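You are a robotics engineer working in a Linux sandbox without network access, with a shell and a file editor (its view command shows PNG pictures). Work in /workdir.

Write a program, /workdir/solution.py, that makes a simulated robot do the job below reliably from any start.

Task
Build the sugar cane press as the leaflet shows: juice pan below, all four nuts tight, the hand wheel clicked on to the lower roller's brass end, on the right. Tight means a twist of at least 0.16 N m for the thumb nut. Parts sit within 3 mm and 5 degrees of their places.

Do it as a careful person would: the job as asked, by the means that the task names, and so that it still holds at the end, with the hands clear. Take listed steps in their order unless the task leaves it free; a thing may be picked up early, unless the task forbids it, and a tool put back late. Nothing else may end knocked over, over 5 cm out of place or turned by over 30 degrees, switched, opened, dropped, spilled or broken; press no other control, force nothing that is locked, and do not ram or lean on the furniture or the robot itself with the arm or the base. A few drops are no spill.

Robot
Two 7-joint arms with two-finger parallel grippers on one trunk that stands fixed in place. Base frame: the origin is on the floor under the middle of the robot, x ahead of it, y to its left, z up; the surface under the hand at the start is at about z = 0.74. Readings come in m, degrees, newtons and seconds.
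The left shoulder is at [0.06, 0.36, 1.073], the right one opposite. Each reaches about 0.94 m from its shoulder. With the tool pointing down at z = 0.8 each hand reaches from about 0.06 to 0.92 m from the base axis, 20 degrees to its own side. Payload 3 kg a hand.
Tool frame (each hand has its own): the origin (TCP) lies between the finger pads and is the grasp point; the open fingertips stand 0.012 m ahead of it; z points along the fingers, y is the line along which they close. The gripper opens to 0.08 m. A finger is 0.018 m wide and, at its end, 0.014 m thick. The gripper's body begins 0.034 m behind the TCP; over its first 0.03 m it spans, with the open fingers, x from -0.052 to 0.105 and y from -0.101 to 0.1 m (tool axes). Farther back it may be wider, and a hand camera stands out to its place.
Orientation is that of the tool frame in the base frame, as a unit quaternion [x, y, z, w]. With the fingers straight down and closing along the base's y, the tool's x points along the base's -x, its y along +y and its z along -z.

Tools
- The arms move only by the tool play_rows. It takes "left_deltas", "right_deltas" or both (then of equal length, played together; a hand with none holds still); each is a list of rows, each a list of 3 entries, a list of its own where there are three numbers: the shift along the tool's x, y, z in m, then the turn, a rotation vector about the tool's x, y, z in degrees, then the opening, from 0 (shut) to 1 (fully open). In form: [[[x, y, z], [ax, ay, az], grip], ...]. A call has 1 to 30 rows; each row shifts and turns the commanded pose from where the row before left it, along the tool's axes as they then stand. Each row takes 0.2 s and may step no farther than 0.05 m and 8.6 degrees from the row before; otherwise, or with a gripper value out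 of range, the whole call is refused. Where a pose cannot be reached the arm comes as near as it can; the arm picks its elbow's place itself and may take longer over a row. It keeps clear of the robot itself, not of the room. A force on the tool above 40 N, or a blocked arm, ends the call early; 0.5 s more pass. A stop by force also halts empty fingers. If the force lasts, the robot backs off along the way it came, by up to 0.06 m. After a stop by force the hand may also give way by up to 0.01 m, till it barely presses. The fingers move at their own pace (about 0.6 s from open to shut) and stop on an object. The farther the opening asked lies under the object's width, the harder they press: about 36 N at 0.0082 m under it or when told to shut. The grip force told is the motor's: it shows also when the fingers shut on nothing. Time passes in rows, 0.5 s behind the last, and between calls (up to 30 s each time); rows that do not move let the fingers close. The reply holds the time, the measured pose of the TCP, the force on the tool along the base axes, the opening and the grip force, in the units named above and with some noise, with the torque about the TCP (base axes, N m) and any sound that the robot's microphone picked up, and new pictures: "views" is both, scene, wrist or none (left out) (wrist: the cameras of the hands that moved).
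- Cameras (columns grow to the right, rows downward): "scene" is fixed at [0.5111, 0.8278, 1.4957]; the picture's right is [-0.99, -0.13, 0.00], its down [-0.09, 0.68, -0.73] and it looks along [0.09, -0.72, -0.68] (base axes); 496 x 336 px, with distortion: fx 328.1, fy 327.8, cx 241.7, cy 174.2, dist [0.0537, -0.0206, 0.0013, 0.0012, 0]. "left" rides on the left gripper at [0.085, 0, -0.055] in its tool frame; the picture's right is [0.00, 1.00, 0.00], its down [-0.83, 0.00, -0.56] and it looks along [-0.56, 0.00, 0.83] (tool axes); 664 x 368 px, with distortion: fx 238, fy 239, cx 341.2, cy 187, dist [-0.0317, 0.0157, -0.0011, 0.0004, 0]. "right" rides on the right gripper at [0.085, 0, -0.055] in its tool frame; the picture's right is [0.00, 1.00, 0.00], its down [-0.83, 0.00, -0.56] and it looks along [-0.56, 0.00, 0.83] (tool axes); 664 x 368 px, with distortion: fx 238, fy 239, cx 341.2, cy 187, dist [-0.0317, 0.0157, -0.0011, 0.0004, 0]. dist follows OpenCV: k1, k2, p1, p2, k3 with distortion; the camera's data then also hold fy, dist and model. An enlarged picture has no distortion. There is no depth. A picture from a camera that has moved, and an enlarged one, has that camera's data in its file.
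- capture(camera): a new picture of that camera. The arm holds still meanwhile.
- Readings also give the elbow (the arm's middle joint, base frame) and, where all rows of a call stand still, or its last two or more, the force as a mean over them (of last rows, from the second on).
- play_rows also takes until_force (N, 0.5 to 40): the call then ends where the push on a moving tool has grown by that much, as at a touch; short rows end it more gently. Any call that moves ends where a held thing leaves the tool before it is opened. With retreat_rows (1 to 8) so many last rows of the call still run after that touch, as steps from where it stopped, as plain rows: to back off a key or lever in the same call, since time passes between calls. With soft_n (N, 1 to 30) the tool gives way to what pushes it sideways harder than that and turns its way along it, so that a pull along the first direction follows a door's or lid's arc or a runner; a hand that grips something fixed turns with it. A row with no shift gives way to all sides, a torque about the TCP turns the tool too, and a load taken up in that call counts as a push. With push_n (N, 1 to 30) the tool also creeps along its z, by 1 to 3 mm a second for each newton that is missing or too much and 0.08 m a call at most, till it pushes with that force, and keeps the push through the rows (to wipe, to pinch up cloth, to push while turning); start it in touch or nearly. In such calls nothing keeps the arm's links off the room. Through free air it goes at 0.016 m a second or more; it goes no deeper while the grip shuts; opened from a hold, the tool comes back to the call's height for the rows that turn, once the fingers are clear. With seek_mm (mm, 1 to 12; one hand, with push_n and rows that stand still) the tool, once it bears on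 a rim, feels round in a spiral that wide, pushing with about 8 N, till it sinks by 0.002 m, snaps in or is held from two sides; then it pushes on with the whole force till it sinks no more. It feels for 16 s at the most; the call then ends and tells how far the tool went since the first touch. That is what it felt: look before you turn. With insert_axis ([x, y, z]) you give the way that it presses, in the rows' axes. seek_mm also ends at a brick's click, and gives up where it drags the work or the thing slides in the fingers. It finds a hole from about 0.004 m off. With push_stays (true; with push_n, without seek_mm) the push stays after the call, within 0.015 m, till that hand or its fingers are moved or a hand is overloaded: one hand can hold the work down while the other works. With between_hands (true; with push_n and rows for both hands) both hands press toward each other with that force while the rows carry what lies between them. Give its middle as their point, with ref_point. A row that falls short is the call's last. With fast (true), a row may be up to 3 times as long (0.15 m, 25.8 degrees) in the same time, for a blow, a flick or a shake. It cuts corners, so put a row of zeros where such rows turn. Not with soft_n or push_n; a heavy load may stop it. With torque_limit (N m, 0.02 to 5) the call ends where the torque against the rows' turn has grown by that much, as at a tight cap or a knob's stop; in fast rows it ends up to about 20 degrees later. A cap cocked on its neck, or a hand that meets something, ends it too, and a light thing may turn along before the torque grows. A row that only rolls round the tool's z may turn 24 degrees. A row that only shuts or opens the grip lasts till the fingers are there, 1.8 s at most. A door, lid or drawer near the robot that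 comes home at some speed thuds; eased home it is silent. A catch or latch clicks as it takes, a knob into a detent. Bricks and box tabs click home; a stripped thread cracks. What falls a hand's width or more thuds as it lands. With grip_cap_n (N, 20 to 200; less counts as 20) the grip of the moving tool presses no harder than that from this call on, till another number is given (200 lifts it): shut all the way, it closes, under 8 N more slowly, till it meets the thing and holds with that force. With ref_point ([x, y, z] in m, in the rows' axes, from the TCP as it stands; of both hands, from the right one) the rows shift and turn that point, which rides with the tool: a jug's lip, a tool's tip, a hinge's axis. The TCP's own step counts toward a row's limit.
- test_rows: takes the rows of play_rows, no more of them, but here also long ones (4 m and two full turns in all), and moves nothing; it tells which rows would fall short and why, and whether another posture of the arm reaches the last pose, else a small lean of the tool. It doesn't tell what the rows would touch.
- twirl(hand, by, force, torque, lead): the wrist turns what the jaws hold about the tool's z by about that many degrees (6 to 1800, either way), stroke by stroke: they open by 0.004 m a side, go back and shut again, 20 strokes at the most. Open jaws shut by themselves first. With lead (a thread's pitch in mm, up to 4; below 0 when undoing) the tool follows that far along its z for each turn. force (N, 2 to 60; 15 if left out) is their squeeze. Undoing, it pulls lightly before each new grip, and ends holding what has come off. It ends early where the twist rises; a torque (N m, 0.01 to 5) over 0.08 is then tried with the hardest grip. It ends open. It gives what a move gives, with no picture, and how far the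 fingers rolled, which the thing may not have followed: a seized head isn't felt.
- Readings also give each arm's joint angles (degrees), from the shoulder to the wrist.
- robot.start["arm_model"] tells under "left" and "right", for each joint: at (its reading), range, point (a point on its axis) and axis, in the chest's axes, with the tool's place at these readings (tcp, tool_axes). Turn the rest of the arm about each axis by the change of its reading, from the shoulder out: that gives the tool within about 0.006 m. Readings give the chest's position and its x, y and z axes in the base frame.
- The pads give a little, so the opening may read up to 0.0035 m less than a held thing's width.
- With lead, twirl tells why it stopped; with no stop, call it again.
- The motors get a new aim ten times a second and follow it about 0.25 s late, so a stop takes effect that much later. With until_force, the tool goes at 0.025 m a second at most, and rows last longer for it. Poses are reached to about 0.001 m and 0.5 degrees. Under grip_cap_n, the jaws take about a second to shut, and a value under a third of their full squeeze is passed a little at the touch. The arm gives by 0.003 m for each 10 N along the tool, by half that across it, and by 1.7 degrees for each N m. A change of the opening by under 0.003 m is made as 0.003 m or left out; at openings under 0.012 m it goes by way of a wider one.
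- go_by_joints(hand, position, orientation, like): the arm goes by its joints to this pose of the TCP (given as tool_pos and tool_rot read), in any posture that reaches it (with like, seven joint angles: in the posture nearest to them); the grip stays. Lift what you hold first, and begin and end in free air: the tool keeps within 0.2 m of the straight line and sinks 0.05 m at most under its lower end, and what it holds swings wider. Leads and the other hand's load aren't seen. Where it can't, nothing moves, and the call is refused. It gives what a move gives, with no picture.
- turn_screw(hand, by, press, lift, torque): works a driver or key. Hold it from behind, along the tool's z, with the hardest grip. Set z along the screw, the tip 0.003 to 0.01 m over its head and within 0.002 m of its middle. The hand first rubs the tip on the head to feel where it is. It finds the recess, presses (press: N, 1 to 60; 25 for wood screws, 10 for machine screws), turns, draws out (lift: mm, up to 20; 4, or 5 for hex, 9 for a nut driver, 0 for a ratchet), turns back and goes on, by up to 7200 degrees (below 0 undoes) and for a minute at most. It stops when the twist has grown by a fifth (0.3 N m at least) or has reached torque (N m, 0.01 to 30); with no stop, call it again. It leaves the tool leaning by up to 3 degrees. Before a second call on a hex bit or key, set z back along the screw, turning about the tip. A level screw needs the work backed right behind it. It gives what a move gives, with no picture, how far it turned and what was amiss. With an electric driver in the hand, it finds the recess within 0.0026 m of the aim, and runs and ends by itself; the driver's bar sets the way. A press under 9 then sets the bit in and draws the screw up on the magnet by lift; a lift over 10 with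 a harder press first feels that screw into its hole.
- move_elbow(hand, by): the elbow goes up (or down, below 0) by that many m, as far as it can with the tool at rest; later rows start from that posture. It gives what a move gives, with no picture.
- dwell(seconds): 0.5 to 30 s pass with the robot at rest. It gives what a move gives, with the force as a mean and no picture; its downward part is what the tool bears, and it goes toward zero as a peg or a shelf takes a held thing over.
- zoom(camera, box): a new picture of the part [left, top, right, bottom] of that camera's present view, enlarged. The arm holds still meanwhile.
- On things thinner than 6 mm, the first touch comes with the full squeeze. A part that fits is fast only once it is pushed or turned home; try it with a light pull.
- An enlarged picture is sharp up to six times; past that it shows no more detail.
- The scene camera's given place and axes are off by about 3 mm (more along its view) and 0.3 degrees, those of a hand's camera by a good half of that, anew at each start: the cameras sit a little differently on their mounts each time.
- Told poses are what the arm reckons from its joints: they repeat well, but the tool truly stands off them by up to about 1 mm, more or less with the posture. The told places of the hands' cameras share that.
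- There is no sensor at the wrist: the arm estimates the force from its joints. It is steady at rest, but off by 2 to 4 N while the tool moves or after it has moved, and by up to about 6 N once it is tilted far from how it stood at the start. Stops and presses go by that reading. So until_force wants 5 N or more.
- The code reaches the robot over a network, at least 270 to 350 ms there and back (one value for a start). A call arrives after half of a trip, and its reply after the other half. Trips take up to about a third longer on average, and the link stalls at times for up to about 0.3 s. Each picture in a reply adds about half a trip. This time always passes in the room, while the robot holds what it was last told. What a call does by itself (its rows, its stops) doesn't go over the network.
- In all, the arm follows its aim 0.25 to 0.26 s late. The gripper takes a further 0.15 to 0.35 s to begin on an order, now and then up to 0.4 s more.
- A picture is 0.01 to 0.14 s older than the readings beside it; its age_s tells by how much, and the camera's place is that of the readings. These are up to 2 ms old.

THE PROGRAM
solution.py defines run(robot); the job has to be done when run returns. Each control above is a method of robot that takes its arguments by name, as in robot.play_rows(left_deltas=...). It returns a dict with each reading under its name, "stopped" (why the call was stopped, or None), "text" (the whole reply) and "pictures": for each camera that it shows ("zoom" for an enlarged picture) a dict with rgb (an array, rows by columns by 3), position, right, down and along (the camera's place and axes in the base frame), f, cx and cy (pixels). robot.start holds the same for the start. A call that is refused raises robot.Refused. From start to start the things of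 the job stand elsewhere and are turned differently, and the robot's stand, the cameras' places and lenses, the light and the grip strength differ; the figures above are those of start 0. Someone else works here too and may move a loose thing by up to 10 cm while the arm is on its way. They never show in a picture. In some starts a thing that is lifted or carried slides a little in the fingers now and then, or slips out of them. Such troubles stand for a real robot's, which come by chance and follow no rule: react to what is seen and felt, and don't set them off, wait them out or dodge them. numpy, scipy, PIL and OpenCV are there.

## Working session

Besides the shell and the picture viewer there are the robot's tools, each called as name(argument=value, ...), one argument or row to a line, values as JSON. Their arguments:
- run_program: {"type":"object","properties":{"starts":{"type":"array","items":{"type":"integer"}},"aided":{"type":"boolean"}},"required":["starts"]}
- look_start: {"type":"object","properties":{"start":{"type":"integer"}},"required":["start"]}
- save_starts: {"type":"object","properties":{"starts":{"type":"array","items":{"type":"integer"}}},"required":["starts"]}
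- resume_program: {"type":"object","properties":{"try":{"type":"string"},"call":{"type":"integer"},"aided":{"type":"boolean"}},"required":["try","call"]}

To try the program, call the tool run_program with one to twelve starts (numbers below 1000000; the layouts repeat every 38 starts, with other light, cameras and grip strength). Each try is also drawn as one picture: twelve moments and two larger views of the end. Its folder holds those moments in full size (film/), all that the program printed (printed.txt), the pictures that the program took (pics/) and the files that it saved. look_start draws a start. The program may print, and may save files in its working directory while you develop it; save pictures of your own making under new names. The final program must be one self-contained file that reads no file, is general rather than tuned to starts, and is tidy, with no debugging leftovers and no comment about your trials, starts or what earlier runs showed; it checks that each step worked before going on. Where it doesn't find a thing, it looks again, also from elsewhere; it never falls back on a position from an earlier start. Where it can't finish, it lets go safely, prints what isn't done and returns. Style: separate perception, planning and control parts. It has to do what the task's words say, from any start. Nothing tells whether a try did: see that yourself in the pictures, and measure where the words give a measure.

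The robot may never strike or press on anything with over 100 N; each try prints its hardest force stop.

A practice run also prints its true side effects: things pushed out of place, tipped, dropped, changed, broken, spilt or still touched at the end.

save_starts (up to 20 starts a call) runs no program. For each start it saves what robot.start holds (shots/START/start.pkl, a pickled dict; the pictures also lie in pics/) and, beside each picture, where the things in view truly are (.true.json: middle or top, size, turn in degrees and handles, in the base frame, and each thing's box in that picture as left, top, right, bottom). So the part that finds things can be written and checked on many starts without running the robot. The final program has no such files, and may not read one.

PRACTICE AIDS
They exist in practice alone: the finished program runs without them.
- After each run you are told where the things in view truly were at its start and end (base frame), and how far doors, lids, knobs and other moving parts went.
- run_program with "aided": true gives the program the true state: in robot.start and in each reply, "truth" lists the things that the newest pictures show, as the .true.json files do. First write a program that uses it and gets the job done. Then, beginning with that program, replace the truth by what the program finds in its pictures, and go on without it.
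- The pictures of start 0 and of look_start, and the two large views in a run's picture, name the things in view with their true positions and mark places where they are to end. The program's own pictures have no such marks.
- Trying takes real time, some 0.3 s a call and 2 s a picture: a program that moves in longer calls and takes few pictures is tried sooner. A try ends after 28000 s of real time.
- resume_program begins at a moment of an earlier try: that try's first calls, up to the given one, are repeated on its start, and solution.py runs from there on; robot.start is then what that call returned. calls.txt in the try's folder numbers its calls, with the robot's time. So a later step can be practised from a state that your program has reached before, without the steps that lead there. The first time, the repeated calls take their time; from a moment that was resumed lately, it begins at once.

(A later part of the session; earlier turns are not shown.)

```bash
cd /workdir; sed -n 290,390p src/d_planning.py
```

```text
def roller_handling(kind, level, ends):
    grips = [Grip(shift(0, -side * along, height) @ pointing(side * 90, tilt), 2 * ROLLER_RADIUS,
                  abs(tilt) / 30 + along * 40 + height * 100)
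             for along in (0.003, 0.02) for height in (0.002, 0.007) for side in SIDES for tilt in both_ways(0, 18)]
    symmetries = [turn(Z, end) @ turn(Y, roll) for end in ends for roll in both_ways(0, 6, 12, 18, 26, 35)]
    return Handling(grips, symmetries, [shift(z=level)], entry=Z * (STUD_TOP - level + 0.034), lays=kind.rests[1:])


def pan_handling():
    """A pinch on an end wall or on a side wall."""
    pinch = PAN_HEIGHT / 2 - 0.008
    grips = [Grip(shift(0.001 - PAN_X, along, pinch) @ pointing(side * 90, tilt), 0.002, abs(tilt) / 60 + abs(along) * 10)
             for side in SIDES for along in both_ways(0, 0.024) for tilt in both_ways(0, 15, 30)]
    grips += [Grip(shift(along, side * (PAN_Y - 0.001), pinch) @ pointing(180, tilt), 0.002, 0.5 + abs(tilt) / 60)
              for side in SIDES for along in both_ways(0, 0.058) for tilt in both_ways(0, 20, 40)]
    return Handling(grips, [UPRIGHT, turn(Z, 180)], [shift(z=PLATE_TOP + PAN_HEIGHT / 2)], entry=Z * 0.19, lays=PAN.rests)


def nut_handling():
    """Fingers on the head. A nut that lies on its head is turned in two steps, each let go a little before its end."""
    width = 2 * NUT_RADIUS
    grips = [Grip(shift(z=0.006 + min(abs(tilt), 10) * 0.0004) @ pointing(0, tilt), width, abs(tilt) / 3, seats=abs(tilt) <= 10)
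             for tilt in both_ways(0, 5, 10, 22)]
    grips += [Grip(face @ shift(0.0045 * np.sign(tilt), 0, 0.009) @ pointing(0, tilt), width, 8, False)
              for face in (UPRIGHT, UPSIDE_DOWN) for tilt in (35, 48, 56, -32, -41)]
    seats = [shift(end * STUD_X, side * STUD_Y, CLAMP_TOP + NUT_HEIGHT / 2) for end in SIDES[::-1] for side in SIDES]
    return Handling(grips, [turn(Z, angle) for angle in range(0, 360, 15)], seats, entry=Z * (STUD_TOP - CLAMP_TOP + 0.022),
                    lays=resting(NUT.solids, *(turn(Y, lean) for lean in both_ways(0, 10))),
                    halfway=resting(NUT.solids, *(turn(Y, side * lean) for side in SIDES for lean in (90, 100))),
                    touches=[0 * X])


def wheel_handling():
    """The wheel is heavy and swings on its rim, so the fingers hold its hub, their leading corners between the spokes."""
    grips = [Grip(face @ shift(y=-0.0025) @ pointing(side * 90, -side * tilt) @ shift(side * 0.009, 0, -0.012), 2 * HUB_RADIUS,
                  abs(tilt - 42) / 40 + 0.5 * (side > 0), seats=face is UPRIGHT)
             for face in (UPRIGHT, turn(Z, 180)) for side in SIDES for tilt in (30, 40, 52, 64)]
    return Handling(grips, [turn(Y, angle) for angle in range(0, 360, 60)], [shift(0, -SHOULDER - HUB_FACE, LOWER_AXIS)],
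                    entry=-Y * 0.036, lays=WHEEL.rests[1:2])


HANDLING = {
    PAN: pan_handling(),
    BOTTOM: bearing_handling(BOTTOM, PEDESTAL_TOP, 0.0045, 0.064),
    DRIVE_ROLLER: roller_handling(DRIVE_ROLLER, LOWER_AXIS, (0,)),
    SPACER: bearing_handling(SPACER, LOWER_AXIS, 0.006, 0.020),
    PLAIN_ROLLER: roller_handling(PLAIN_ROLLER, UPPER_AXIS, (0, 180)),
    CLAMP: bearing_handling(CLAMP, UPPER_AXIS, 0.004, 0.012),
    NUT: nut_handling(),
    WHEEL: wheel_handling(),
}
JAW_ROOM, RELEASE_ROOM = 0.012, 0.006


def settled(kind, pose):
    """The rest into which a part falls from a pose that is near to one."""
    up = pose[2, :3]
    downs = [(rest, symmetry) for rest in kind.rests for symmetry in HANDLING[kind].symmetries]
    rest, symmetry = max(downs, key=lambda pair: (pair[0] @ pair[1])[2, :3] @ up - abs(TABLE + pair[0][2, 3] - pose[2, 3]))
    heading = pose @ inverse(rest @ symmetry)
    return shift(*pose[:2, 3], TABLE) @ turn(Z, bearing_of(heading[:3, 0])) @ rest


def way_up(kind, tool):
    """From a grip on a part to where the hand waits over it; over the wheel, it has to back out from under the rim."""
    back = tool[:3, 2] * (-1, -1, 0)
    return Z * 0.066 + 0.05 * back / (np.linalg.norm(back) + 1e-9) if kind is WHEEL else Z * HOVER


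# ---- Choosing what to do --------------------------------------------------------

class Scene:
    """What is known of the table."""

    def __init__(self):
        self.frame = None
        self.wall = 2.0
        self.fixed = [np.array([[0.0, 0, 0, 0]])]   # balls round all that stays where it is
        self.stands = {}                            # poses of the wheel in its holder and of the rollers in their rest
        self.things = []
        self.ground = np.zeros((0, 3))              # middles of patches of bare table

    def loose(self, kind=None):
        return [thing for thing in self.things if not thing.seated and kind in (None, thing.kind)]

    def room(self, *without):
        stands = [carry_balls(pose, STANDS[kind]) for kind, pose in self.stands.items()]
        return Room(np.vstack(self.fixed + stands + [thing.balls() for thing in self.things if thing not in without]), self.wall)

    def missing(self):
        return [kind for kind in LOOSE_KINDS if sum(thing.kind is kind for thing in self.things) < kind.count]

    def add(self, finds):
        """Takes in new finds. Of two in one place, or of too many of a kind, the surer ones stay."""
        things = [thing for thing in self.things if thing.seated]
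        for thing in sorted(self.loose() + finds, key=lambda thing: -thing.sureness):
            wanted = sum(other.kind is thing.kind for other in things) < thing.kind.count
            if wanted and not any(distance(thing.pose, other.pose) < 0.45 * (thing.kind.size + other.kind.size)
                                  for other in things if not other.seated):
                things.append(thing)
        self.things = things
```

```bash
cd /workdir; cat src/c_perception.py
```

```text
# ============================================================================
# Perception
# ============================================================================

# Colours as (log red/green, log blue/green), reckoned from that of the table.
PALETTE = {"wood": (0.0, 0.0), "grey": (-0.21, 0.38), "green": (-0.72, 0.07), "blue": (-0.58, 0.81),
           "red": (0.72, 0.27), "brass": (0.06, -0.50), "clay": (0.33, 0.03)}


def tones(rgb):
    """Two colour ratios and the brightness of each pixel, all as logarithms."""
    level = np.log(cv2.GaussianBlur(rgb.astype(np.float32), (0, 0), 0.8) + 4)
    return np.dstack([level[..., 0] - level[..., 1], level[..., 2] - level[..., 1], level[..., 1]])


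def table_tone(rgb):
    """The tone of the wooden table in a wide picture; it serves as the white balance."""
    tone = tones(rgb).reshape(-1, 3)
    warmth = tone[:, 0] - tone[:, 1]
    low, high = np.percentile(warmth, [60, 90])
    return np.median(tone[(warmth >= low) & (warmth <= high)], axis=0)


def ramp(values, low, high):
    return np.clip((values - low) / (high - low), 0, 1)


def fill(mask, pixels):
    corners = cv2.convexHull(np.clip(pixels, -2e4, 2e4).astype(np.float32))
    cv2.fillConvexPoly(mask, np.round(corners * 16).astype(np.int32), 1, shift=4)
    return mask


def grown(mask, pixels):
    size = 2 * int(round(pixels)) + 1
    return cv2.dilate(mask, cv2.getStructuringElement(cv2.MORPH_ELLIPSE, (size, size)))


class View:
    """One undistorted picture of a hand's camera, with what hides parts of it."""

    def __init__(self, picture, correction, wood, opening):
        self.focal = picture["f"]
        self.centre = np.array([picture["cx"], picture["cy"]])
        self.told = shift(*picture["position"])
        axes = np.column_stack([picture["right"], picture["down"], picture["along"]])
        self.told[:3, :3] = Rotation.from_matrix(axes).as_matrix()
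        self.pose = self.told @ correction
        self.tool = self.told @ inverse(CAMERA)
        self.tone = tones(picture["rgb"]) - np.float32(wood)
        self.shape = self.tone.shape[:2]
        self.shades = self._shades()
        self.hidden = np.zeros(self.shape, np.uint8)
        for limits in finger_boxes(opening):
            self.hide(carry(self.tool, box(*limits)), 0.001)

    def _shades(self):
        """For each colour, how surely every pixel has it."""
        red, blue, light = (self.tone[..., channel] for channel in range(3))
        near = {name: np.exp(-np.minimum(((red - a) ** 2 + (blue - b) ** 2) / 0.05, 60))
                for name, (a, b) in PALETTE.items()}
        total = sum(near.values())
        shades = {name: value / total for name, value in near.items()}
        weight = cv2.blur(shades["wood"], (121, 121)) + 0.02
        self.light = light - cv2.blur(shades["wood"] * light, (121, 121)) / weight
        plain = shades["grey"] + shades["wood"]
        shades["white"] = np.maximum(shades["grey"] * ramp(self.light, -0.35, -0.1), plain * ramp(self.light, 0.35, 0.55))
        shades["black"] = np.maximum(shades["grey"] * ramp(-self.light, -0.05, 0.15), plain * ramp(-self.light, 0.6, 0.9))
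        glare = ramp(self.light, 0.3, 0.5) * ramp(-blue, -0.3, -0.2)
        shades["brass"] = np.maximum(shades["brass"], glare)
        shades["hole"] = -1.5 * light
        return shades

    def project(self, points, pose=None):
        """Pixels and depths of points given in the base frame."""
        local = carry(inverse(self.pose if pose is None else pose), np.atleast_2d(points))
        depth = np.maximum(local[:, 2], 0.005)
        return local[:, :2] / depth[:, None] * self.focal + self.centre, depth

    def on_level(self, pixels, height):
        """Where the rays through these pixels meet a level plane."""
        flat = (np.atleast_2d(pixels) - self.centre) / self.focal
        rays = np.column_stack([flat, np.ones(len(flat))]) @ self.pose[:3, :3].T
        reach = (height - self.pose[2, 3]) / np.minimum(rays[:, 2], -0.05)
        return self.pose[:3, 3] + rays * reach[:, None]

    def scale(self, point):
        """Pixels per metre at a point."""
        return self.focal / self.project(point)[1][0]

    def hide(self, corners, margin):
        pixels, depth = self.project(corners)
        if depth.min() > 0.01:
            self.hidden |= grown(fill(np.zeros(self.shape, np.uint8), pixels), margin * self.focal / depth.mean() + 1)

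    def shows(self, pixels):
        column, row = np.round(np.clip(pixels, -1e4, 1e4)).astype(int).T
        seen = (column > 2) & (column < self.shape[1] - 3) & (row > 2) & (row < self.shape[0] - 3)
        seen[seen] = self.hidden[row[seen], column[seen]] == 0
        return seen

    def read(self, image, pixels):
        grid = np.float32(pixels).reshape(len(pixels), -1, 2)
        values = cv2.remap(image, grid[..., 0], grid[..., 1], cv2.INTER_LINEAR, borderMode=cv2.BORDER_REPLICATE)
        return values.reshape(np.shape(pixels)[:-1])

    def share(self, shade, points):
        """The mean sureness of a colour over those of the points that are in sight."""
        pixels = self.project(points)[0]
        pixels = pixels[self.shows(pixels)]
        return float(self.read(self.shades[shade], pixels).mean()) if len(pixels) else 0.0


# ---- Fitting a known shape to the edges in pictures -------------------------

@dataclass
class Edges:
    """Points on a shape's outline, and where a picture shows an edge beside each."""
    points: np.ndarray    # in the shape's own axes
    pixels: np.ndarray
    normals: np.ndarray
    metres: np.ndarray    # the size of a pixel there
    miss: np.ndarray      # pixels from the outline to the edge; infinite where none is seen
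    shades: np.ndarray


@dataclass
class Fit:
    pose: np.ndarray
    correction: np.ndarray
    agreement: dict       # per colour: the share of the outline that lies on an edge

    @property
    def score(self):
        return float(np.mean(list(self.agreement.values()))) if self.agreement else 0.0


def trace(view, camera, solids, pose, reach):
    """Searches the picture across the outline of the solids, up to reach metres each way."""
    projected = [view.project(carry(pose, corners), camera) for corners, _ in solids]
    cover = {}
    for (_, shade), (pixels, _) in zip(solids, projected):
        fill(cover.setdefault(shade, np.zeros(view.shape, np.uint8)), pixels)
    pieces = []
    for (corners, shade), (pixels, depth) in zip(solids, projected):
        first = cv2.convexHull(pixels.astype(np.float32), returnPoints=False)[:, 0]
        second = np.roll(first, -1)
        sides = pixels[second] - pixels[first]
        lengths = np.linalg.norm(sides, axis=1) + 1e-9
        starts = np.concatenate([[0], np.cumsum(lengths)])
        stations = np.arange(1, starts[-1], np.clip(starts[-1] / 60, 1.5, 5))
        side = np.searchsorted(starts, stations, side="right") - 1
        part = (stations - starts[side]) / lengths[side]
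        spots = pixels[first[side]] + sides[side] * part[:, None]
        normals = np.column_stack([sides[side, 1], -sides[side, 0]]) / lengths[side, None]
        outside = spots + 2.5 * normals
        keep = view.shows(outside) & view.shows(spots - 2.5 * normals)
        column, row = np.round(outside[keep]).astype(int).T
        keep[keep] = cover[shade][row, column] == 0
        if not keep.any():
            continue
        a, b, part, spots, normals = first[side[keep]], second[side[keep]], part[keep], spots[keep], normals[keep]
        part = part * depth[a] / (part * depth[a] + (1 - part) * depth[b])
        metres = depth.mean() / view.focal
        miss = nearest_edge(view, shade, spots, normals, np.clip(reach / metres, 2.5, 60))
        pieces.append((corners[a] + (corners[b] - corners[a]) * part[:, None],
                       spots + normals * np.where(np.isfinite(miss), miss, 0)[:, None], normals,
                       np.full(len(spots), metres), miss, np.full(len(spots), shade, "U8")))
    return Edges(*map(np.concatenate, zip(*pieces))) if pieces else None


def nearest_edge(view, shade, spots, normals, reach):
    """How far along each normal the colour falls off most steeply."""
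    steps = np.arange(-np.ceil(reach) - 2, np.ceil(reach) + 2.1, 0.5)
    profile = view.read(view.shades[shade], spots[:, None] + normals[:, None] * steps[None, :, None])
    fall, steps = profile[:, :-6] - profile[:, 6:], steps[3:-3]
    best = np.argmax(np.minimum(fall, 0.6 + 0.2 * fall) * np.exp(-0.5 * (steps / reach) ** 2), axis=1)
    peak = fall[np.arange(len(best)), best]
    weight = np.clip(fall - 0.5 * peak[:, None], 0, None) * (np.abs(steps - steps[best, None]) < 3)
    middle = (weight * steps).sum(axis=1) / (weight.sum(axis=1) + 1e-9)
    return np.where(peak > 0.15, middle, np.inf)


def fit(views, solids, pose, freedom, reaches, axes=np.eye(3), camera_freedom=None):
    """Moves a shape till its outline lies on the edges in the views.

    freedom holds how far it may plausibly shift along and turn about the axes;
    with camera_freedom, the camera's seat on its mount is fitted as well.
    """
    spread = np.concatenate([freedom, np.zeros(6) if camera_freedom is None else camera_freedom])
    free = np.flatnonzero(spread)

    def unpack(values):
        change = np.zeros(12)
        change[free] = values * spread[free]
        result = placed(turn(axes @ change[3:6]) @ pose, pose[:3, 3] + axes @ change[:3])
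        return result, shift(*change[6:9]) @ turn(change[9:])

    def traces(values, reach):
        guess, correction = unpack(values)
        found = [(view, trace(view, view.pose @ correction, solids, guess, reach)) for view in views]
        return [(view, edges) for view, edges in found if edges is not None]

    def misses(values, found, reach):
        guess, correction = unpack(values)
        errors = []
        for view, edges in found:
            pixels = view.project(carry(guess, edges.points), view.pose @ correction)[0]
            error = ((pixels - edges.pixels) * edges.normals).sum(axis=1)
            errors.append((error / np.maximum(reach / 3 / edges.metres, 0.5))[np.isfinite(edges.miss)])
        error = np.concatenate(errors)
        return np.concatenate([0.5 * np.sign(error) * np.sqrt(np.log1p(error ** 2)), values])

    values = np.zeros(len(free))
    for reach in reaches:
        found = traces(values, reach)
        if found:
            values = least_squares(misses, values, args=(found, reach), max_nfev=8).x
    found = [edges for _, edges in traces(values, 0.001)]
    agreement = {}
    if found:
        close = np.concatenate([np.abs(edges.miss) < np.maximum(1.3, 0.0006 / edges.metres) for edges in found])
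        shades = np.concatenate([edges.shades for edges in found])
        agreement = {str(shade): float(close[shades == shade].mean()) for shade in np.unique(shades)}
    return Fit(*unpack(values), agreement)


# ---- Searching a picture for parts -------------------------------------------

ON_TABLE = (0.02, 0.02, 0, 0, 0, 15)
UNSEEN = 0.3


def silhouette(view, kind, pose, corner=(0, 0), shape=None, shades=None):
    mask = np.zeros(shape or view.shape, np.uint8)
    for corners, shade in kind.solids:
        if shade in (shades or (kind.shade,)):
            fill(mask, view.project(carry(pose, corners))[0] - corner)
    return mask


def stencil(mask, margin):
    """Weights that sum to one on a silhouette and to minus one on a band round it."""
    band = grown(mask, margin) - mask
    return np.float32(mask / max(mask.sum(), 1) - band / max(band.sum(), 1))


def seeds(view, kind, shade):
    """Places in the picture where enough of the kind's colour lies together."""
    middle = view.on_level(view.centre, TABLE)[0]
    size = max(kind.size * view.scale(middle), 3.0)
    dense = cv2.blur(shade, (int(size) | 1, int(size) | 1))
    if kind is WHEEL:
        dense = cv2.blur(shade, (int(7 * size) | 1, int(7 * size) | 1)) * 5
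    extent = np.ptp(kind.balls[:, :3], axis=0).max() * view.scale(middle)
    places = []
    while len(places) < 14:
        _, peak, _, pixel = cv2.minMaxLoc(dense)
        if peak < 0.45:
            break
        places.append(np.array(pixel, float))
        cv2.circle(dense, pixel, int(max(0.5 * extent, size)), 0, -1)
    return places


def match(view, kind, shade, seed, rests):
    """The best overlap of the kind's silhouette with its colour near a seed, and that pose."""
    extent = np.ptp(kind.balls[:, :3], axis=0).max()
    best = (-1.0, None)
    for rest in rests:
        level = TABLE + rest[2, 3]
        place = view.on_level(seed, level)[0]
        scale = view.scale(place)
        half, slack = int((0.75 * extent + 0.01) * scale) + 3, int(0.55 * extent * scale) + 2
        span = 2 * (half + slack) + 1
        move = np.float32([[1, 0, half + slack - seed[0]], [0, 1, half + slack - seed[1]]])
        patch = cv2.warpAffine(shade, move, (span, span), borderValue=UNSEEN)
        for heading in np.arange(0, max(kind.period, 1), 10):
            pose = placed(turn(Z, heading) @ rest, place)
            mask = silhouette(view, kind, pose, seed - half, (2 * half + 1,) * 2)
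            overlap = cv2.matchTemplate(patch, stencil(mask, max(0.006 * scale, 2)), cv2.TM_CCORR)
            _, score, _, spot = cv2.minMaxLoc(overlap)
            if score > best[0]:
                best = score, placed(pose, view.on_level(seed + spot - slack, level)[0])
    return best


def overlap(view, kind, pose):
    """How well the kind's silhouette at a pose covers its colour and no more, from -1 to 1."""
    shade = np.where(view.hidden, UNSEEN, view.shades[kind.shade])
    margin = np.clip(0.005 * view.scale(pose[:3, 3]), 2, 15)
    return float((stencil(silhouette(view, kind, pose), margin) * shade).sum())


def hole_contrast(view, kind, pose):
    """How much darker than the face round them the part's holes are, and how light that face is."""
    contrasts, faces = [], []
    for corners, shade in kind.solids:
        if shade == "hole":
            middle = corners.mean(axis=0)
            inner, outer = (view.project(carry(pose, middle + (corners - middle) * size))[0] for size in (0.4, 1.6))
            if view.shows(inner).all():
                faces.append(np.median(view.read(view.light, outer)))
                contrasts.append(faces[-1] - np.mean(view.read(view.light, inner)))
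    return (min(contrasts), np.mean(faces)) if contrasts else (0.0, 0.0)


def brass_share(view, kind, pose):
    corners = next(corners for corners, shade in kind.solids if shade == "brass")
    middle = corners.mean(axis=0)
    return view.share("brass", carry(pose, middle + 0.5 * (corners - middle)))


def confirm(view, kind, pose):
    """Fits a part near a pose on the table and checks its telling marks; gives a Thing or None."""
    freedom = {NUT: (0.02, 0.02, 0, 0, 0, 0), WHEEL: (0.02, 0.02, 0, 2, 0, 15)}.get(kind, ON_TABLE)
    pose = fit([view], kind.solids, pose, freedom, (0.008, 0.004, 0.0015), axes=turn(Z, bearing_of(pose[:3, 0]))[:3, :3]).pose
    sureness = overlap(view, kind, pose)
    if kind in BEARINGS or kind is NUT:
        contrast, face = hole_contrast(view, kind, pose)
        if contrast < 0.15 or (kind is BOTTOM and face < 0.15) or (kind is CLAMP and face > 0.0):
            return None
    if sureness < LEAST_OVERLAP[kind.shade]:
        return None
    steepness = (view.pose[2, 3] - pose[2, 3]) / distance(pose, view.pose)
    return Thing(kind, pose, sureness * in_sight(view, kind, pose) ** 4 * steepness)


def in_sight(view, kind, pose):
    return view.shows(view.project(carry(pose, kind.balls[::3, :3]))[0]).mean()


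def identify(view, kind, pose):
    """Tells from the brass on a rough find which roller it is and which way round a part lies."""
    if kind in ROLLERS or kind is WHEEL:
        marked = WHEEL if kind is WHEEL else DRIVE_ROLLER
        pose = fit([view], (WHEEL if kind is WHEEL else PLAIN_ROLLER).solids, pose, ON_TABLE, (0.006, 0.003)).pose
        pose = max((pose, pose @ turn(Z, 180)), key=lambda option: brass_share(view, marked, option))
        if brass_share(view, marked, pose) > 0.3:
            kind = marked
        elif kind is WHEEL:
            pose = max((pose, pose @ turn(Z, 180)), key=lambda option: option[:3, 1] @ (view.pose - option)[:3, 3])
        elif view.shows(view.project(carry(pose, [(0, side * 0.095, 0) for side in SIDES]))[0]).all():
            kind = PLAIN_ROLLER
        else:
            return None
    return confirm(view, kind, pose)


def is_gone(view, thing):
    """Whether the view shows bare table where the thing was."""
    if in_sight(view, thing.kind, thing.pose) < 0.9:
        return False
    mask = silhouette(view, thing.kind, thing.pose) > 0
    return view.shades["wood"][mask].mean() > 0.75 and view.shades[thing.kind.shade][mask].mean() < 0.2


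LEAST_OVERLAP = {"green": 0.4, "grey": 0.5, "white": 0.5, "blue": 0.5, "black": 0.5, "brass": 0.4, "red": 0.35}


def table_mask(view):
    wood = np.uint8(view.shades["wood"] > 0.6)
    wood = cv2.morphologyEx(wood, cv2.MORPH_OPEN, np.ones((9, 9), np.uint8))
    rows, columns = np.nonzero(wood)
    if len(rows) < 100:
        return np.ones(view.shape, np.uint8)
    return grown(fill(np.zeros(view.shape, np.uint8), np.column_stack([columns, rows])), 6)


def search(view, kinds):
    """All parts of these kinds that the view shows."""
    finds = []
    open_ground = table_mask(view) * (1 - view.hidden)
    for kind in kinds:
        if kind is PLAIN_ROLLER and DRIVE_ROLLER in kinds:
            continue
        shade = np.float32(np.where(view.hidden, UNSEEN, view.shades[kind.shade]))
        rough = [match(view, kind, shade, seed, kind.rests[:1]) for seed in seeds(view, kind, shade * open_ground)]
        for score, pose in sorted(rough, key=lambda option: -option[0]):
            pixel = view.project(pose[:3, 3])[0]
            if score < 0.8 * LEAST_OVERLAP[kind.shade] or not view.shows(pixel)[0]:
                continue
            if not open_ground[int(pixel[0, 1]), int(pixel[0, 0])]:
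                continue
            thing = identify(view, kind, pose)
            if thing:
                finds.append(thing)
                covered = silhouette(view, thing.kind, thing.pose, shades=(kind.shade, "brass"))
                open_ground = open_ground * (1 - grown(covered, 4 if kind is WHEEL else 2))
    return finds


def leaflet_foot(view, frame):
    """Points on the line where the leaflet stands on the table behind the frame."""
    paper = np.uint8((view.shades["grey"] > 0.6) & (view.light > -0.1) & (view.hidden == 0))
    size = int(0.008 * view.scale(frame[:3, 3])) | 1
    paper = cv2.morphologyEx(paper, cv2.MORPH_OPEN, np.ones((size, size), np.uint8))
    count, labels = cv2.connectedComponents(paper)
    best = np.zeros((0, 3))
    for label in range(1, count):
        rows, columns = np.nonzero(labels == label)
        points = view.on_level(np.column_stack([columns, rows]), TABLE)
        near, ahead = points[:, 0].min(), frame[0, 3]
        foot = points[points[:, 0] < near + 0.045]
        if (ahead + 0.12 < near < ahead + 0.32 and len(rows) > len(best) and np.ptp(foot[:, 1]) > 0.17
                and abs(np.median(foot[:, 1]) - frame[1, 3]) < 0.3):
            best = foot
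    return best


def locate_leaflet(views, frame):
    """The leaflet's pose, or None where no view shows it."""
    feet = np.vstack([leaflet_foot(view, frame) for view in views])
    if len(feet) == 0:
        return None
    left, right = np.percentile(feet[:, 1], [99.8, 0.2])
    options = [fit(views, LEAFLET.solids, shift(np.percentile(feet[:, 0], 15), middle, TABLE),
                   (0.03, 0.05, 0, 0, 0, 5), (0.03, 0.015, 0.006, 0.003))
               for middle in (left - LEAFLET_WIDTH / 2, right + LEAFLET_WIDTH / 2)]
    return max(options, key=lambda option: option.score).pose


# ---- The table itself ----------------------------------------------------------

GROUND_STEP = 0.015


def read_ground(views, frame, known):
    """Points of the table that are bare, and balls round whatever stands on it besides the known balls."""
    xs, ys = np.arange(-0.40, 0.30, GROUND_STEP), np.arange(-0.80, 0.80, GROUND_STEP)
    points = frame[:3, 3] * (1, 1, 0) + np.array([(x, y, TABLE) for x in xs for y in ys])
    seen, bare = np.zeros((2, len(points)), bool)
    for view in views:
        pixels = view.project(points)[0]
        wood = view.read(view.shades["wood"], pixels) > 0.5
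        covered = np.zeros(view.shape, np.uint8)
        for balls in known:
            fill(covered, view.project(balls[:, :3])[0])
        shown = view.shows(pixels)
        bare |= shown & wood
        seen |= shown & (view.read(grown(covered, 5), pixels) == 0)
    grid = bare.reshape(len(xs), len(ys))
    on_table = np.maximum.accumulate(grid, axis=0)
    strange = np.uint8(seen.reshape(grid.shape) & ~grid & on_table)
    strange = cv2.morphologyEx(strange, cv2.MORPH_OPEN, np.ones((3, 3), np.uint8)).ravel() > 0
    layers = [np.column_stack([points[strange] + Z * height, np.full(strange.sum(), 0.012)]) for height in (0.02, 0.05, 0.08)]
    return points[bare], np.vstack(layers)
```

```bash
cd /workdir; cat src/e_control.py src/f_job.py
```

```text
# ============================================================================
# Control
# ============================================================================

FULL_OPENING = 0.08
TOUCH = 7.0   # newtons at which a careful move stops


class Trouble(Exception):
    """A step went wrong; the job looks again and has another go."""


def rows_through(poses, opening):
    steps = [inverse(last) @ pose for last, pose in zip(poses, poses[1:])]
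    grip = float(np.clip(opening / FULL_OPENING, 0, 1))
    return [[step[:3, 3].tolist(), rotation_vector(step).tolist(), grip] for step in steps]


class Hand:
    """Drives one arm with its gripper and its camera."""

    def __init__(self, robot, side, arm):
        self.robot, self.side, self.arm = robot, side, arm
        self.lens = robot.start["pictures"][side]
        self.sounds = ""
        self.read(robot.start)
        self.aim = self.pose            # the pose that the motors were last told
        self.opening = self.width       # as last asked for
        self.load = None
        self.correction = np.eye(4)     # from the camera's told place to its true one
        self.wood = None                # the table's tone in this camera
        self.frame = None               # the frame's pose as this hand sees it

    def read(self, reply):
        self.pose = shift(*reply[self.side + "_tool_pos"])
        self.pose[:3, :3] = Rotation.from_quat(reply[self.side + "_tool_rot"]).as_matrix()
        self.joints = np.array(reply[self.side + "_joint angles"], float)
        self.force = np.array(reply[self.side + "_force"])
        self.width = reply[self.side + "_grip_width"]
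        self.sounds += str(reply.get("heard") or "")
        return reply

    # ---- Moving ----

    def play(self, poses, **options):
        """Goes through the poses; tells why it stopped early, or None."""
        strides = []
        for last, pose in zip([self.aim] + poses, poses):
            count = 1 + int(max(distance(last, pose) / 0.047, swing(last, pose) / 8.3))
            strides += [blend(last, pose, (index + 1) / count) for index in range(count)]
        while strides:
            batch, strides = strides[:30], strides[30:]
            rows = rows_through([self.aim] + batch, self.opening)
            reply = self.read(self.robot.play_rows(**{self.side + "_deltas": rows}, **options))
            if reply["stopped"] or distance(batch[-1], self.pose) > 0.008 or swing(batch[-1], self.pose) > 3:
                self.aim = self.pose
                return reply["stopped"] or "it fell short"
            # The readings scatter round the aim, so they correct it only by a part.
            self.aim = batch[-1] if strides else blend(batch[-1], self.pose, 0.2)
        return None

    def can_reach(self, poses):
        """Asks the robot whether its arm follows the poses all the way."""
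        rows = rows_through([self.aim] + poses[::-1][::len(poses) // 30 + 1][::-1], self.opening)
        return "would fall short" not in self.robot.test_rows(**{self.side + "_deltas": rows})["text"]

    def run_through(self, poses):
        stopped = self.play(poses)
        if stopped:
            raise Trouble(f"the {self.side} hand did not get through: {stopped}")

    def move(self, *poses, stride=0.03):
        """Goes in straight lines from pose to pose, with a halt at each corner."""
        legs = [glide(start, end, stride=stride)[1::2] + [end] for start, end in zip((self.aim,) + poses, poses)]
        self.run_through([pose for leg in legs for pose in leg][:-1])

    def travel(self, pose, room):
        """Goes to a pose round whatever is in the way; tells whether it found a way."""
        ways = routes(self.arm, room, self.joints, self.aim, pose, max(self.width, self.opening), self.load)
        for poses, _ in itertools.islice(ways, 4):
            if self.can_reach(poses):
                self.run_through(poses[1::2])
                return True
        return False

    def feel(self, pose, force=TOUCH, stride=0.005):
        """Moves slowly toward a pose; tells whether it touched something on the way."""
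        return self.play(glide(self.aim, pose, stride=stride)[1::2], until_force=force) is not None

    def nudge(self, step):
        """Shifts the aim by a small step, whether or not the tool can follow; the arm's give makes a force of it."""
        poses = [moved(self.aim, step * part / 3) for part in range(4)]
        reply = self.read(self.robot.play_rows(**{self.side + "_deltas": rows_through(poses, self.opening)}))
        self.aim = self.pose if reply["stopped"] else poses[-1]

    def seek(self, direction, reach):
        """Presses lightly that way and feels round for a hole."""
        rows, axis = rows_through([self.aim] * 6, self.opening), (direction @ self.pose[:3, :3]).tolist()
        self.read(self.robot.play_rows(**{self.side + "_deltas": rows}, push_n=7, seek_mm=1000 * reach, insert_axis=axis))
        self.aim = self.pose

    def set_opening(self, opening):
        self.opening = opening
        self.play([self.aim])

    def rest(self):
        self.read(self.robot.dwell(seconds=0.5))

    def twirl(self, **options):
        reply = self.read(self.robot.twirl(hand=self.side, **options))
        self.aim, self.opening = self.pose, self.width
        return reply

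    # ---- Looking ----

    def view(self, points=None):
        """A picture of all that the camera sees, or an enlarged one round the points."""
        height, width = self.lens["rgb"].shape[:2]
        limits = np.array([0, 0, width, height])
        if points is not None:
            local = carry(inverse(self.pose @ CAMERA), points)
            pixels = local[:, :2] / np.maximum(local[:, 2:], 0.01) * self.lens["f"] + (self.lens["cx"], self.lens["cy"])
            pixels = np.clip(pixels, 0, (width, height))
            middle, half = (pixels.max(axis=0) + pixels.min(axis=0)) / 2, np.maximum(np.ptp(pixels, axis=0) / 2 + 18, 55)
            limits = np.clip(np.concatenate([middle - half, middle + half]), 0, (width, height) * 2)
        picture = self.robot.zoom(camera=self.side, box=[int(limit) for limit in limits])["pictures"]["zoom"]
        if self.wood is None:
            self.wood = table_tone(picture["rgb"])
        return View(picture, self.correction, self.wood, self.width)


# ============================================================================
# The job
# ============================================================================

ATTEMPTS = 8


class Job:
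    def __init__(self, robot):
        chest = shift(*robot.start["chest position"])
        chest[:3, :3] = np.array(robot.start["chest axes"]).T
        arms = {side: Arm(model, chest) for side, model in robot.start["arm_model"].items()}
        self.hands = {side: Hand(robot, side, arm) for side, arm in arms.items()}
        self.scene = Scene()
        self.planner = Planner(arms, self.scene)
        self.busy = None
        self.leaflet = None

    # ---- Getting about ----

    def go(self, hand, pose, *without):
        if not hand.travel(pose, self.scene.room(*without)):
            raise Trouble(f"no free way for the {hand.side} hand")

    def park(self, hand):
        side = np.sign(hand.arm.shoulder[1])
        self.go(hand, placed(pointing(-side * 45), hand.arm.shoulder + (0.33, side * 0.15, 0.02)))

    def use(self, side):
        """Gives the table to one hand; the other waits out of its way."""
        if self.busy != side:
            self.park(self.hands["left" if side == "right" else "right"])
            self.busy = side
        return self.hands[side]

    def go_to_any(self, hand, poses):
        """Goes to the first of the poses that is easy to get to; tells whether there was one."""
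        room = self.scene.room()
        for pose in poses:
            posture = hand.arm.reach_afresh(pose)
            if (posture and hand.arm.strain(posture) < 1.2 and room.hand_gap(pose, hand.width) > 0.02
                    and hand.travel(pose, room)):
                return True
        return False

    # ---- Getting to know the table ----

    def find_frame(self):
        for side, x, y in (("left", 0.66, 0.08), ("right", 0.66, -0.10), ("left", 0.55, 0.35), ("right", 0.55, -0.35)):
            hand = self.use(side)
            finds = search(hand.view(), [FRAME]) if self.go_to_any(hand, viewpoints((x, y, TABLE), 0.47)) else []
            if finds:
                pose = max(finds, key=lambda find: find.sureness).pose
                self.scene.frame = pose if pose[0, 0] > 0 else pose @ turn(Z, 180)
                self.scene.fixed.append(carry_balls(self.scene.frame, FRAME.balls))
                return
        raise Trouble("the press frame is not in sight")

    def calibrate(self, hand):
        """Fits the camera's seat and the frame's pose to close views of the empty frame."""
        frame, views = self.scene.frame, []
        outline = carry(frame, np.vstack([corners for corners, _ in FRAME.solids]))
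        side = np.sign(hand.arm.shoulder[1])
        for headings, tilts, height in (((180, 170 * -side), (38, 25), 0.187), ((-90 * side, -120 * side), (5, 20), 0.12),
                                        ((0, 40 * side, -40 * side), (20, 5, -10), 0.12)):
            target = carry(frame, (0, 0, height))
            if self.go_to_any(hand, viewpoints(target, 0.36 - height, tilts, headings, 4)):
                hand.rest()
                views.append(hand.view(outline))
        reaches = (0.006, 0.003, 0.0015, 0.001)
        result = fit(views, FRAME.solids, frame, (0.004, 0.004, 0.001, 0.1, 0.1, 1), reaches,
                     camera_freedom=(0.0015,) * 3 + (0.2,) * 3)
        if result.score < 0.35:
            raise Trouble("the frame does not match its pictures")
        hand.correction, hand.frame = result.correction, result.pose
        self.scene.frame = result.pose

    def overview(self, hand, headings=HEADINGS):
        """Wide views of this hand's half of the table."""
        side = np.sign(hand.arm.shoulder[1])
        for x, y in ((0.03, 0.10), (-0.05, 0.33)):
            if self.go_to_any(hand, viewpoints(carry(self.scene.frame, (x, side * y, 0)), 0.41, headings=headings)):
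                yield hand.view()

    def survey(self):
        self.find_frame()
        views = []
        for side in (self.busy, "left" if self.busy == "right" else "right"):
            hand = self.use(side)
            self.calibrate(hand)
            views += self.overview(hand)
        self.leaflet = locate_leaflet(views, self.scene.frame)
        if self.leaflet is not None:
            self.scene.fixed.append(carry_balls(self.leaflet, LEAFLET.balls))
            self.scene.wall = self.leaflet[0, 3] + 0.19
        for view in views:
            self.take_stock(view)
        known = self.scene.fixed[1:] + [thing.balls() for thing in self.scene.things]
        self.scene.ground, strangers = read_ground(views, self.scene.frame, known)
        self.scene.fixed.append(strangers)

    def take_stock(self, view):
        """Brings the list of loose parts up to date; the leaflet's drawings and the press itself are left out."""
        scene = self.scene
        if self.leaflet is not None:
            view.hide(carry(self.leaflet, LEAFLET.solids[0][0]), 0.004)
        for thing in scene.things:
            for corners, _ in thing.kind.solids if thing.seated else ():
                view.hide(carry(thing.pose, corners), 0.004)
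        scene.things = [thing for thing in scene.things if thing.seated or not is_gone(view, thing)]
        kinds = [kind for kind in LOOSE_KINDS if sum(thing.seated for thing in scene.things if thing.kind is kind) < kind.count]
        scene.add([thing for thing in search(view, kinds) for x, y, _ in [carry(inverse(scene.frame), thing.position)]
                   if -0.33 < x < 0.25 and abs(y) < 0.6 and (abs(x) > 0.088 or abs(y) > 0.085)])

    def look_for_missing(self):
        """Looks over the table, from other sides too, till every part is accounted for."""
        for headings in (HEADINGS, HEADINGS[::-1], HEADINGS[5:]):
            for side in (self.busy, "left" if self.busy == "right" else "right"):
                for view in self.overview(self.use(side), headings) if self.scene.missing() else ():
                    self.take_stock(view)
                    if not self.scene.missing():
                        return

    # ---- Taking a part and putting it down ----

    def take(self, transfer):
        """Looks at the part from close by, grips it and lifts it."""
        hand, thing = self.use(transfer.side), transfer.thing
        kind, width, up = thing.kind, HANDLING[thing.kind].width, way_up(thing.kind, thing.pose)
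        self.planner.failed.append((hand.side, transfer.take.tool))
        hand.opening = width + JAW_ROOM
        self.go(hand, moved(transfer.take.tool, up))
        view = hand.view()
        seen = confirm(view, kind, thing.pose)
        if not seen or distance(seen.pose, thing.pose) > 0.012 or swing(seen.pose, thing.pose) > 6:
            self.scene.things.remove(thing)
            self.take_stock(view)
            raise Trouble(f"the {kind.name} is not where it was")
        tool = seen.pose @ inverse(thing.pose) @ transfer.take.tool
        thing.pose = seen.pose
        hand.move(moved(tool, 0.6 * up))
        if hand.feel(tool):
            raise Trouble(f"the hand touched something on its way to the {kind.name}")
        hand.set_opening(0)
        self.scene.things.remove(thing)
        if abs(hand.width - width) > min(0.004, 0.75 * width):
            raise Trouble(f"the fingers missed the {kind.name}")
        # The fingers centre the part between them; along them and across, it stays where it lay.
        hand.load = Load(kind, moved(transfer.load.pose, (inverse(hand.pose) @ tool)[:3, 3] * (1, 0, 1)))
        self.sight_load(hand)
        hand.move(moved(hand.aim, Z * HOVER), stride=0.02)
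        self.check_hold(hand)
        self.planner.failed.pop()
        return hand

    def check_hold(self, hand):
        kind = hand.load.kind
        if hand.width < 0.5 * HANDLING[kind].width:
            hand.load = None
            raise Trouble(f"the {kind.name} slipped out of the fingers")

    def sight_load(self, hand):
        """The held part's pose in tool axes, as a picture shows it."""
        load = hand.load
        view = hand.view(carry(hand.pose @ load.pose, np.vstack([corners for corners, _ in load.kind.solids])))
        freedom = (0.003, 0.0005, 0.003, 0.5, 4, 0.2)
        result = fit([view], load.kind.solids, hand.pose @ load.pose, freedom, (0.006, 0.003, 0.0015, 0.001), axes=hand.pose[:3, :3])
        return inverse(hand.pose) @ result.pose

    def inspect_load(self, hand):
        """Finds from a picture how the part really lies in the fingers."""
        self.check_hold(hand)
        load, seen = hand.load, self.sight_load(hand)
        if load.kind in BEARINGS or load.kind is WHEEL:
            load.pose = seen

    def let_go(self, hand, way_out, seated):
        thing = Thing(hand.load.kind, hand.pose @ hand.load.pose, seated=seated)
        hand.set_opening(max(hand.width, HANDLING[thing.kind].width) + RELEASE_ROOM + 0.001)
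        hand.load = None
        self.scene.things.append(thing)
        hand.move(moved(hand.aim, way_out))
        return thing

    def put_down(self, hand, pose):
        """Sets the held part on the table at a pose."""
        self.go(hand, moved(pose @ inverse(hand.load.pose), Z * HOVER))
        self.inspect_load(hand)
        tool = pose @ inverse(hand.load.pose)
        hand.move(moved(tool, Z * 0.015))
        hand.feel(moved(tool, -Z * 0.004))
        self.let_go(hand, Z * HOVER, seated=False).pose = pose

    # ---- Seating ----

    def line_up(self, hand, transfer):
        """Carries the part to where it goes in; gives the tool pose that seats it."""
        self.go(hand, moved(transfer.put.tool, HANDLING[hand.load.kind].entry))
        self.inspect_load(hand)
        return hand.frame @ inverse(self.scene.frame) @ transfer.put.part @ inverse(hand.load.pose)

    def lower(self, hand, tool, gate, offsets, short=0.0):
        """Lowers the part toward its seat. Where it lands on the gate, that high over the seat, it tries beside."""
        for offset in offsets:
            aim = moved(tool, offset)
            hand.move(moved(aim, Z * max(hand.aim[2, 3] - tool[2, 3], gate + 0.006)), moved(aim, Z * (gate + 0.006)))
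            hand.feel(moved(aim, Z * (short or -0.006)))
            self.check_hold(hand)
            if hand.pose[2, 3] - tool[2, 3] < (short + gate) / 2:
                return
            hand.move(placed(hand.aim, hand.aim[:3, 3] * (1, 1, 0) + Z * (tool[2, 3] + gate + 0.006)), stride=0.015)
        raise Trouble(f"the {hand.load.kind.name} does not go down to its seat")

    def seat_by_lowering(self, hand, transfer):
        kind = hand.load.kind
        handling, tool = HANDLING[kind], self.line_up(hand, transfer)
        if kind in BEARINGS:
            gate, step = handling.entry[2] - 0.018, 0.0009
            offsets = [step * np.array(way) for way in ((0, 0, 0), (0, 0, 0), X, -X, Y, -Y)]
        else:
            gate = PEDESTAL_TOP - PLATE_TOP if kind is PAN else ROLLER_RADIUS
            offsets = [Y * across for across in (0, 0.002, -0.002, 0.004, -0.004)]
        self.lower(hand, tool, gate, offsets, transfer.put.short)
        self.let_go(hand, handling.entry, seated=True).pose = transfer.put.part
        hand.view(carry(transfer.put.part, kind.balls[:, :3]))

    def seat_nut(self, hand, transfer):
        """Sets the nut on its stud, where it sinks a little before the thread begins, and runs it down tight."""
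        on_tip = moved(self.line_up(hand, transfer), Z * (STUD_TOP - CLAMP_TOP))
        for offset in (0 * X, 0 * X, on_tip[:3, 0] * 0.002, on_tip[:3, 0] * -0.002):
            hand.move(moved(on_tip, offset + Z * 0.006))
            hand.feel(moved(on_tip, offset - Z * 0.009), stride=0.002)
            if hand.pose[2, 3] > on_tip[2, 3] - 0.003:
                hand.seek(-Z, 0.003)
            self.check_hold(hand)
            if hand.pose[2, 3] < on_tip[2, 3] - 0.003:
                break
            hand.move(moved(hand.aim, Z * 0.006))
        else:
            raise Trouble("the thumb nut does not go on to its stud")
        hand.load = None
        for _ in range(5):
            if "torque" in (hand.twirl(by=1800, force=15, torque=0.22, lead=NUT_PITCH)["stopped"] or ""):
                break
        else:
            raise Trouble("the thumb nut does not come tight")
        hand.twirl(by=20, force=15, torque=0.3, lead=NUT_PITCH)
        self.scene.things.append(Thing(NUT, transfer.put.part, seated=True))
        hand.move(moved(hand.aim, Z * 0.045))
        hand.view(carry(transfer.put.part, box(*[(-0.02, 0.02)] * 3)))

    def seat_wheel(self, hand, transfer):
        """Slides the wheel on, pushes till it clicks, tries it with a pull and leaves the roller in the middle of its play."""
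        tool = self.line_up(hand, transfer)
        before = moved(tool, Y * (SHOULDER - BRASS_END - 0.007))
        for offset in (0 * X, Z * 0.0015, Z * -0.0015, X * 0.0015, X * -0.0015):
            hand.move(moved(before, offset))
            idle = hand.force[1]
            hand.feel(moved(tool, offset + Y * 0.004), stride=0.003)
            self.check_hold(hand)
            if hand.pose[1, 3] > tool[1, 3] - 0.008:
                break
            hand.move(moved(hand.aim, Y * -0.008))
        else:
            raise Trouble("the hand wheel does not go on to the brass end")
        for _ in range(3):
            hand.sounds = ""
            for _ in range(25):
                if "snap" in hand.sounds or np.linalg.norm(hand.force) > 36:
                    break
                hand.nudge(Y * (0.003 if idle - hand.force[1] < 15 else 0.0015))
            far = hand.pose[1, 3]
            hand.nudge(Y * (far - hand.aim[1, 3]))
            for _ in range(15):
                if hand.force[1] - idle > 9 or hand.pose[1, 3] < far - 0.012:
                    break
                hand.nudge(Y * -0.002)
            near = hand.pose[1, 3]
            if near > far - 0.012:
                break
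        else:
            raise Trouble("the hand wheel does not click on")
        for _ in range(20):
            if hand.pose[1, 3] > (near + far) / 2 - 0.0007:
                break
            hand.nudge(Y * (0.002 if hand.force[1] > idle + 2 else 0.001))
        self.let_go(hand, way_up(WHEEL, transfer.put.part), seated=True).pose = transfer.put.part
        hand.view()

    def recover(self):
        """After a trouble: takes the hand out of it and sets down what it still holds."""
        hand = self.hands[self.busy]
        if hand.load and hand.width < 0.5 * HANDLING[hand.load.kind].width:
            hand.load = None
        if not hand.load:
            hand.set_opening(max(hand.opening, hand.width + JAW_ROOM))
        hand.play(glide(hand.aim, moved(hand.aim, Z * 0.06))[1::2])
        if hand.load:
            thing = Thing(hand.load.kind, hand.pose @ hand.load.pose)
            grip, room = Grip(inverse(hand.load.pose), 0), self.scene.room()
            for poses in self.planner.free_spots(thing):
                for stance in (stance for pose in poses for stance in self.planner.table_stances(room, thing.kind, pose, grip)):
                    if stance.side == hand.side and hand.travel(moved(stance.tool, Z * HOVER), room):
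                        return self.put_down(hand, stance.part)

    def install(self, kind, seat):
        """Gets a part of this kind into the seat; tells whether that worked."""
        for _ in range(ATTEMPTS):
            try:
                self.look_for_missing()
                transfer = self.planner.seating(kind, seat, self.busy)
                if transfer:
                    {NUT: self.seat_nut, WHEEL: self.seat_wheel}.get(kind, self.seat_by_lowering)(self.take(transfer), transfer)
                    return True
                detour = self.planner.detour(kind, seat)
                if not detour:
                    print(f"There is no way to get a {kind.name} to its seat.")
                    return False
                self.put_down(self.take(detour), detour.put.part)
            except Trouble as trouble:
                print(f"Trying again: {trouble}.")
                self.recover()
        return False


def run(robot):
    job = Job(robot)
    steps = [(kind, seat) for kind, handling in HANDLING.items() for seat in handling.seats]
    try:
        job.survey()
        while steps and job.install(*steps[0]):
            steps.pop(0)
        job.park(job.hands[job.busy])
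    except Trouble as trouble:
        print(f"Stopped: {trouble}.")
    print("Not fitted: " + ", ".join(kind.name for kind, _ in steps) if steps else "The press is built.")
```

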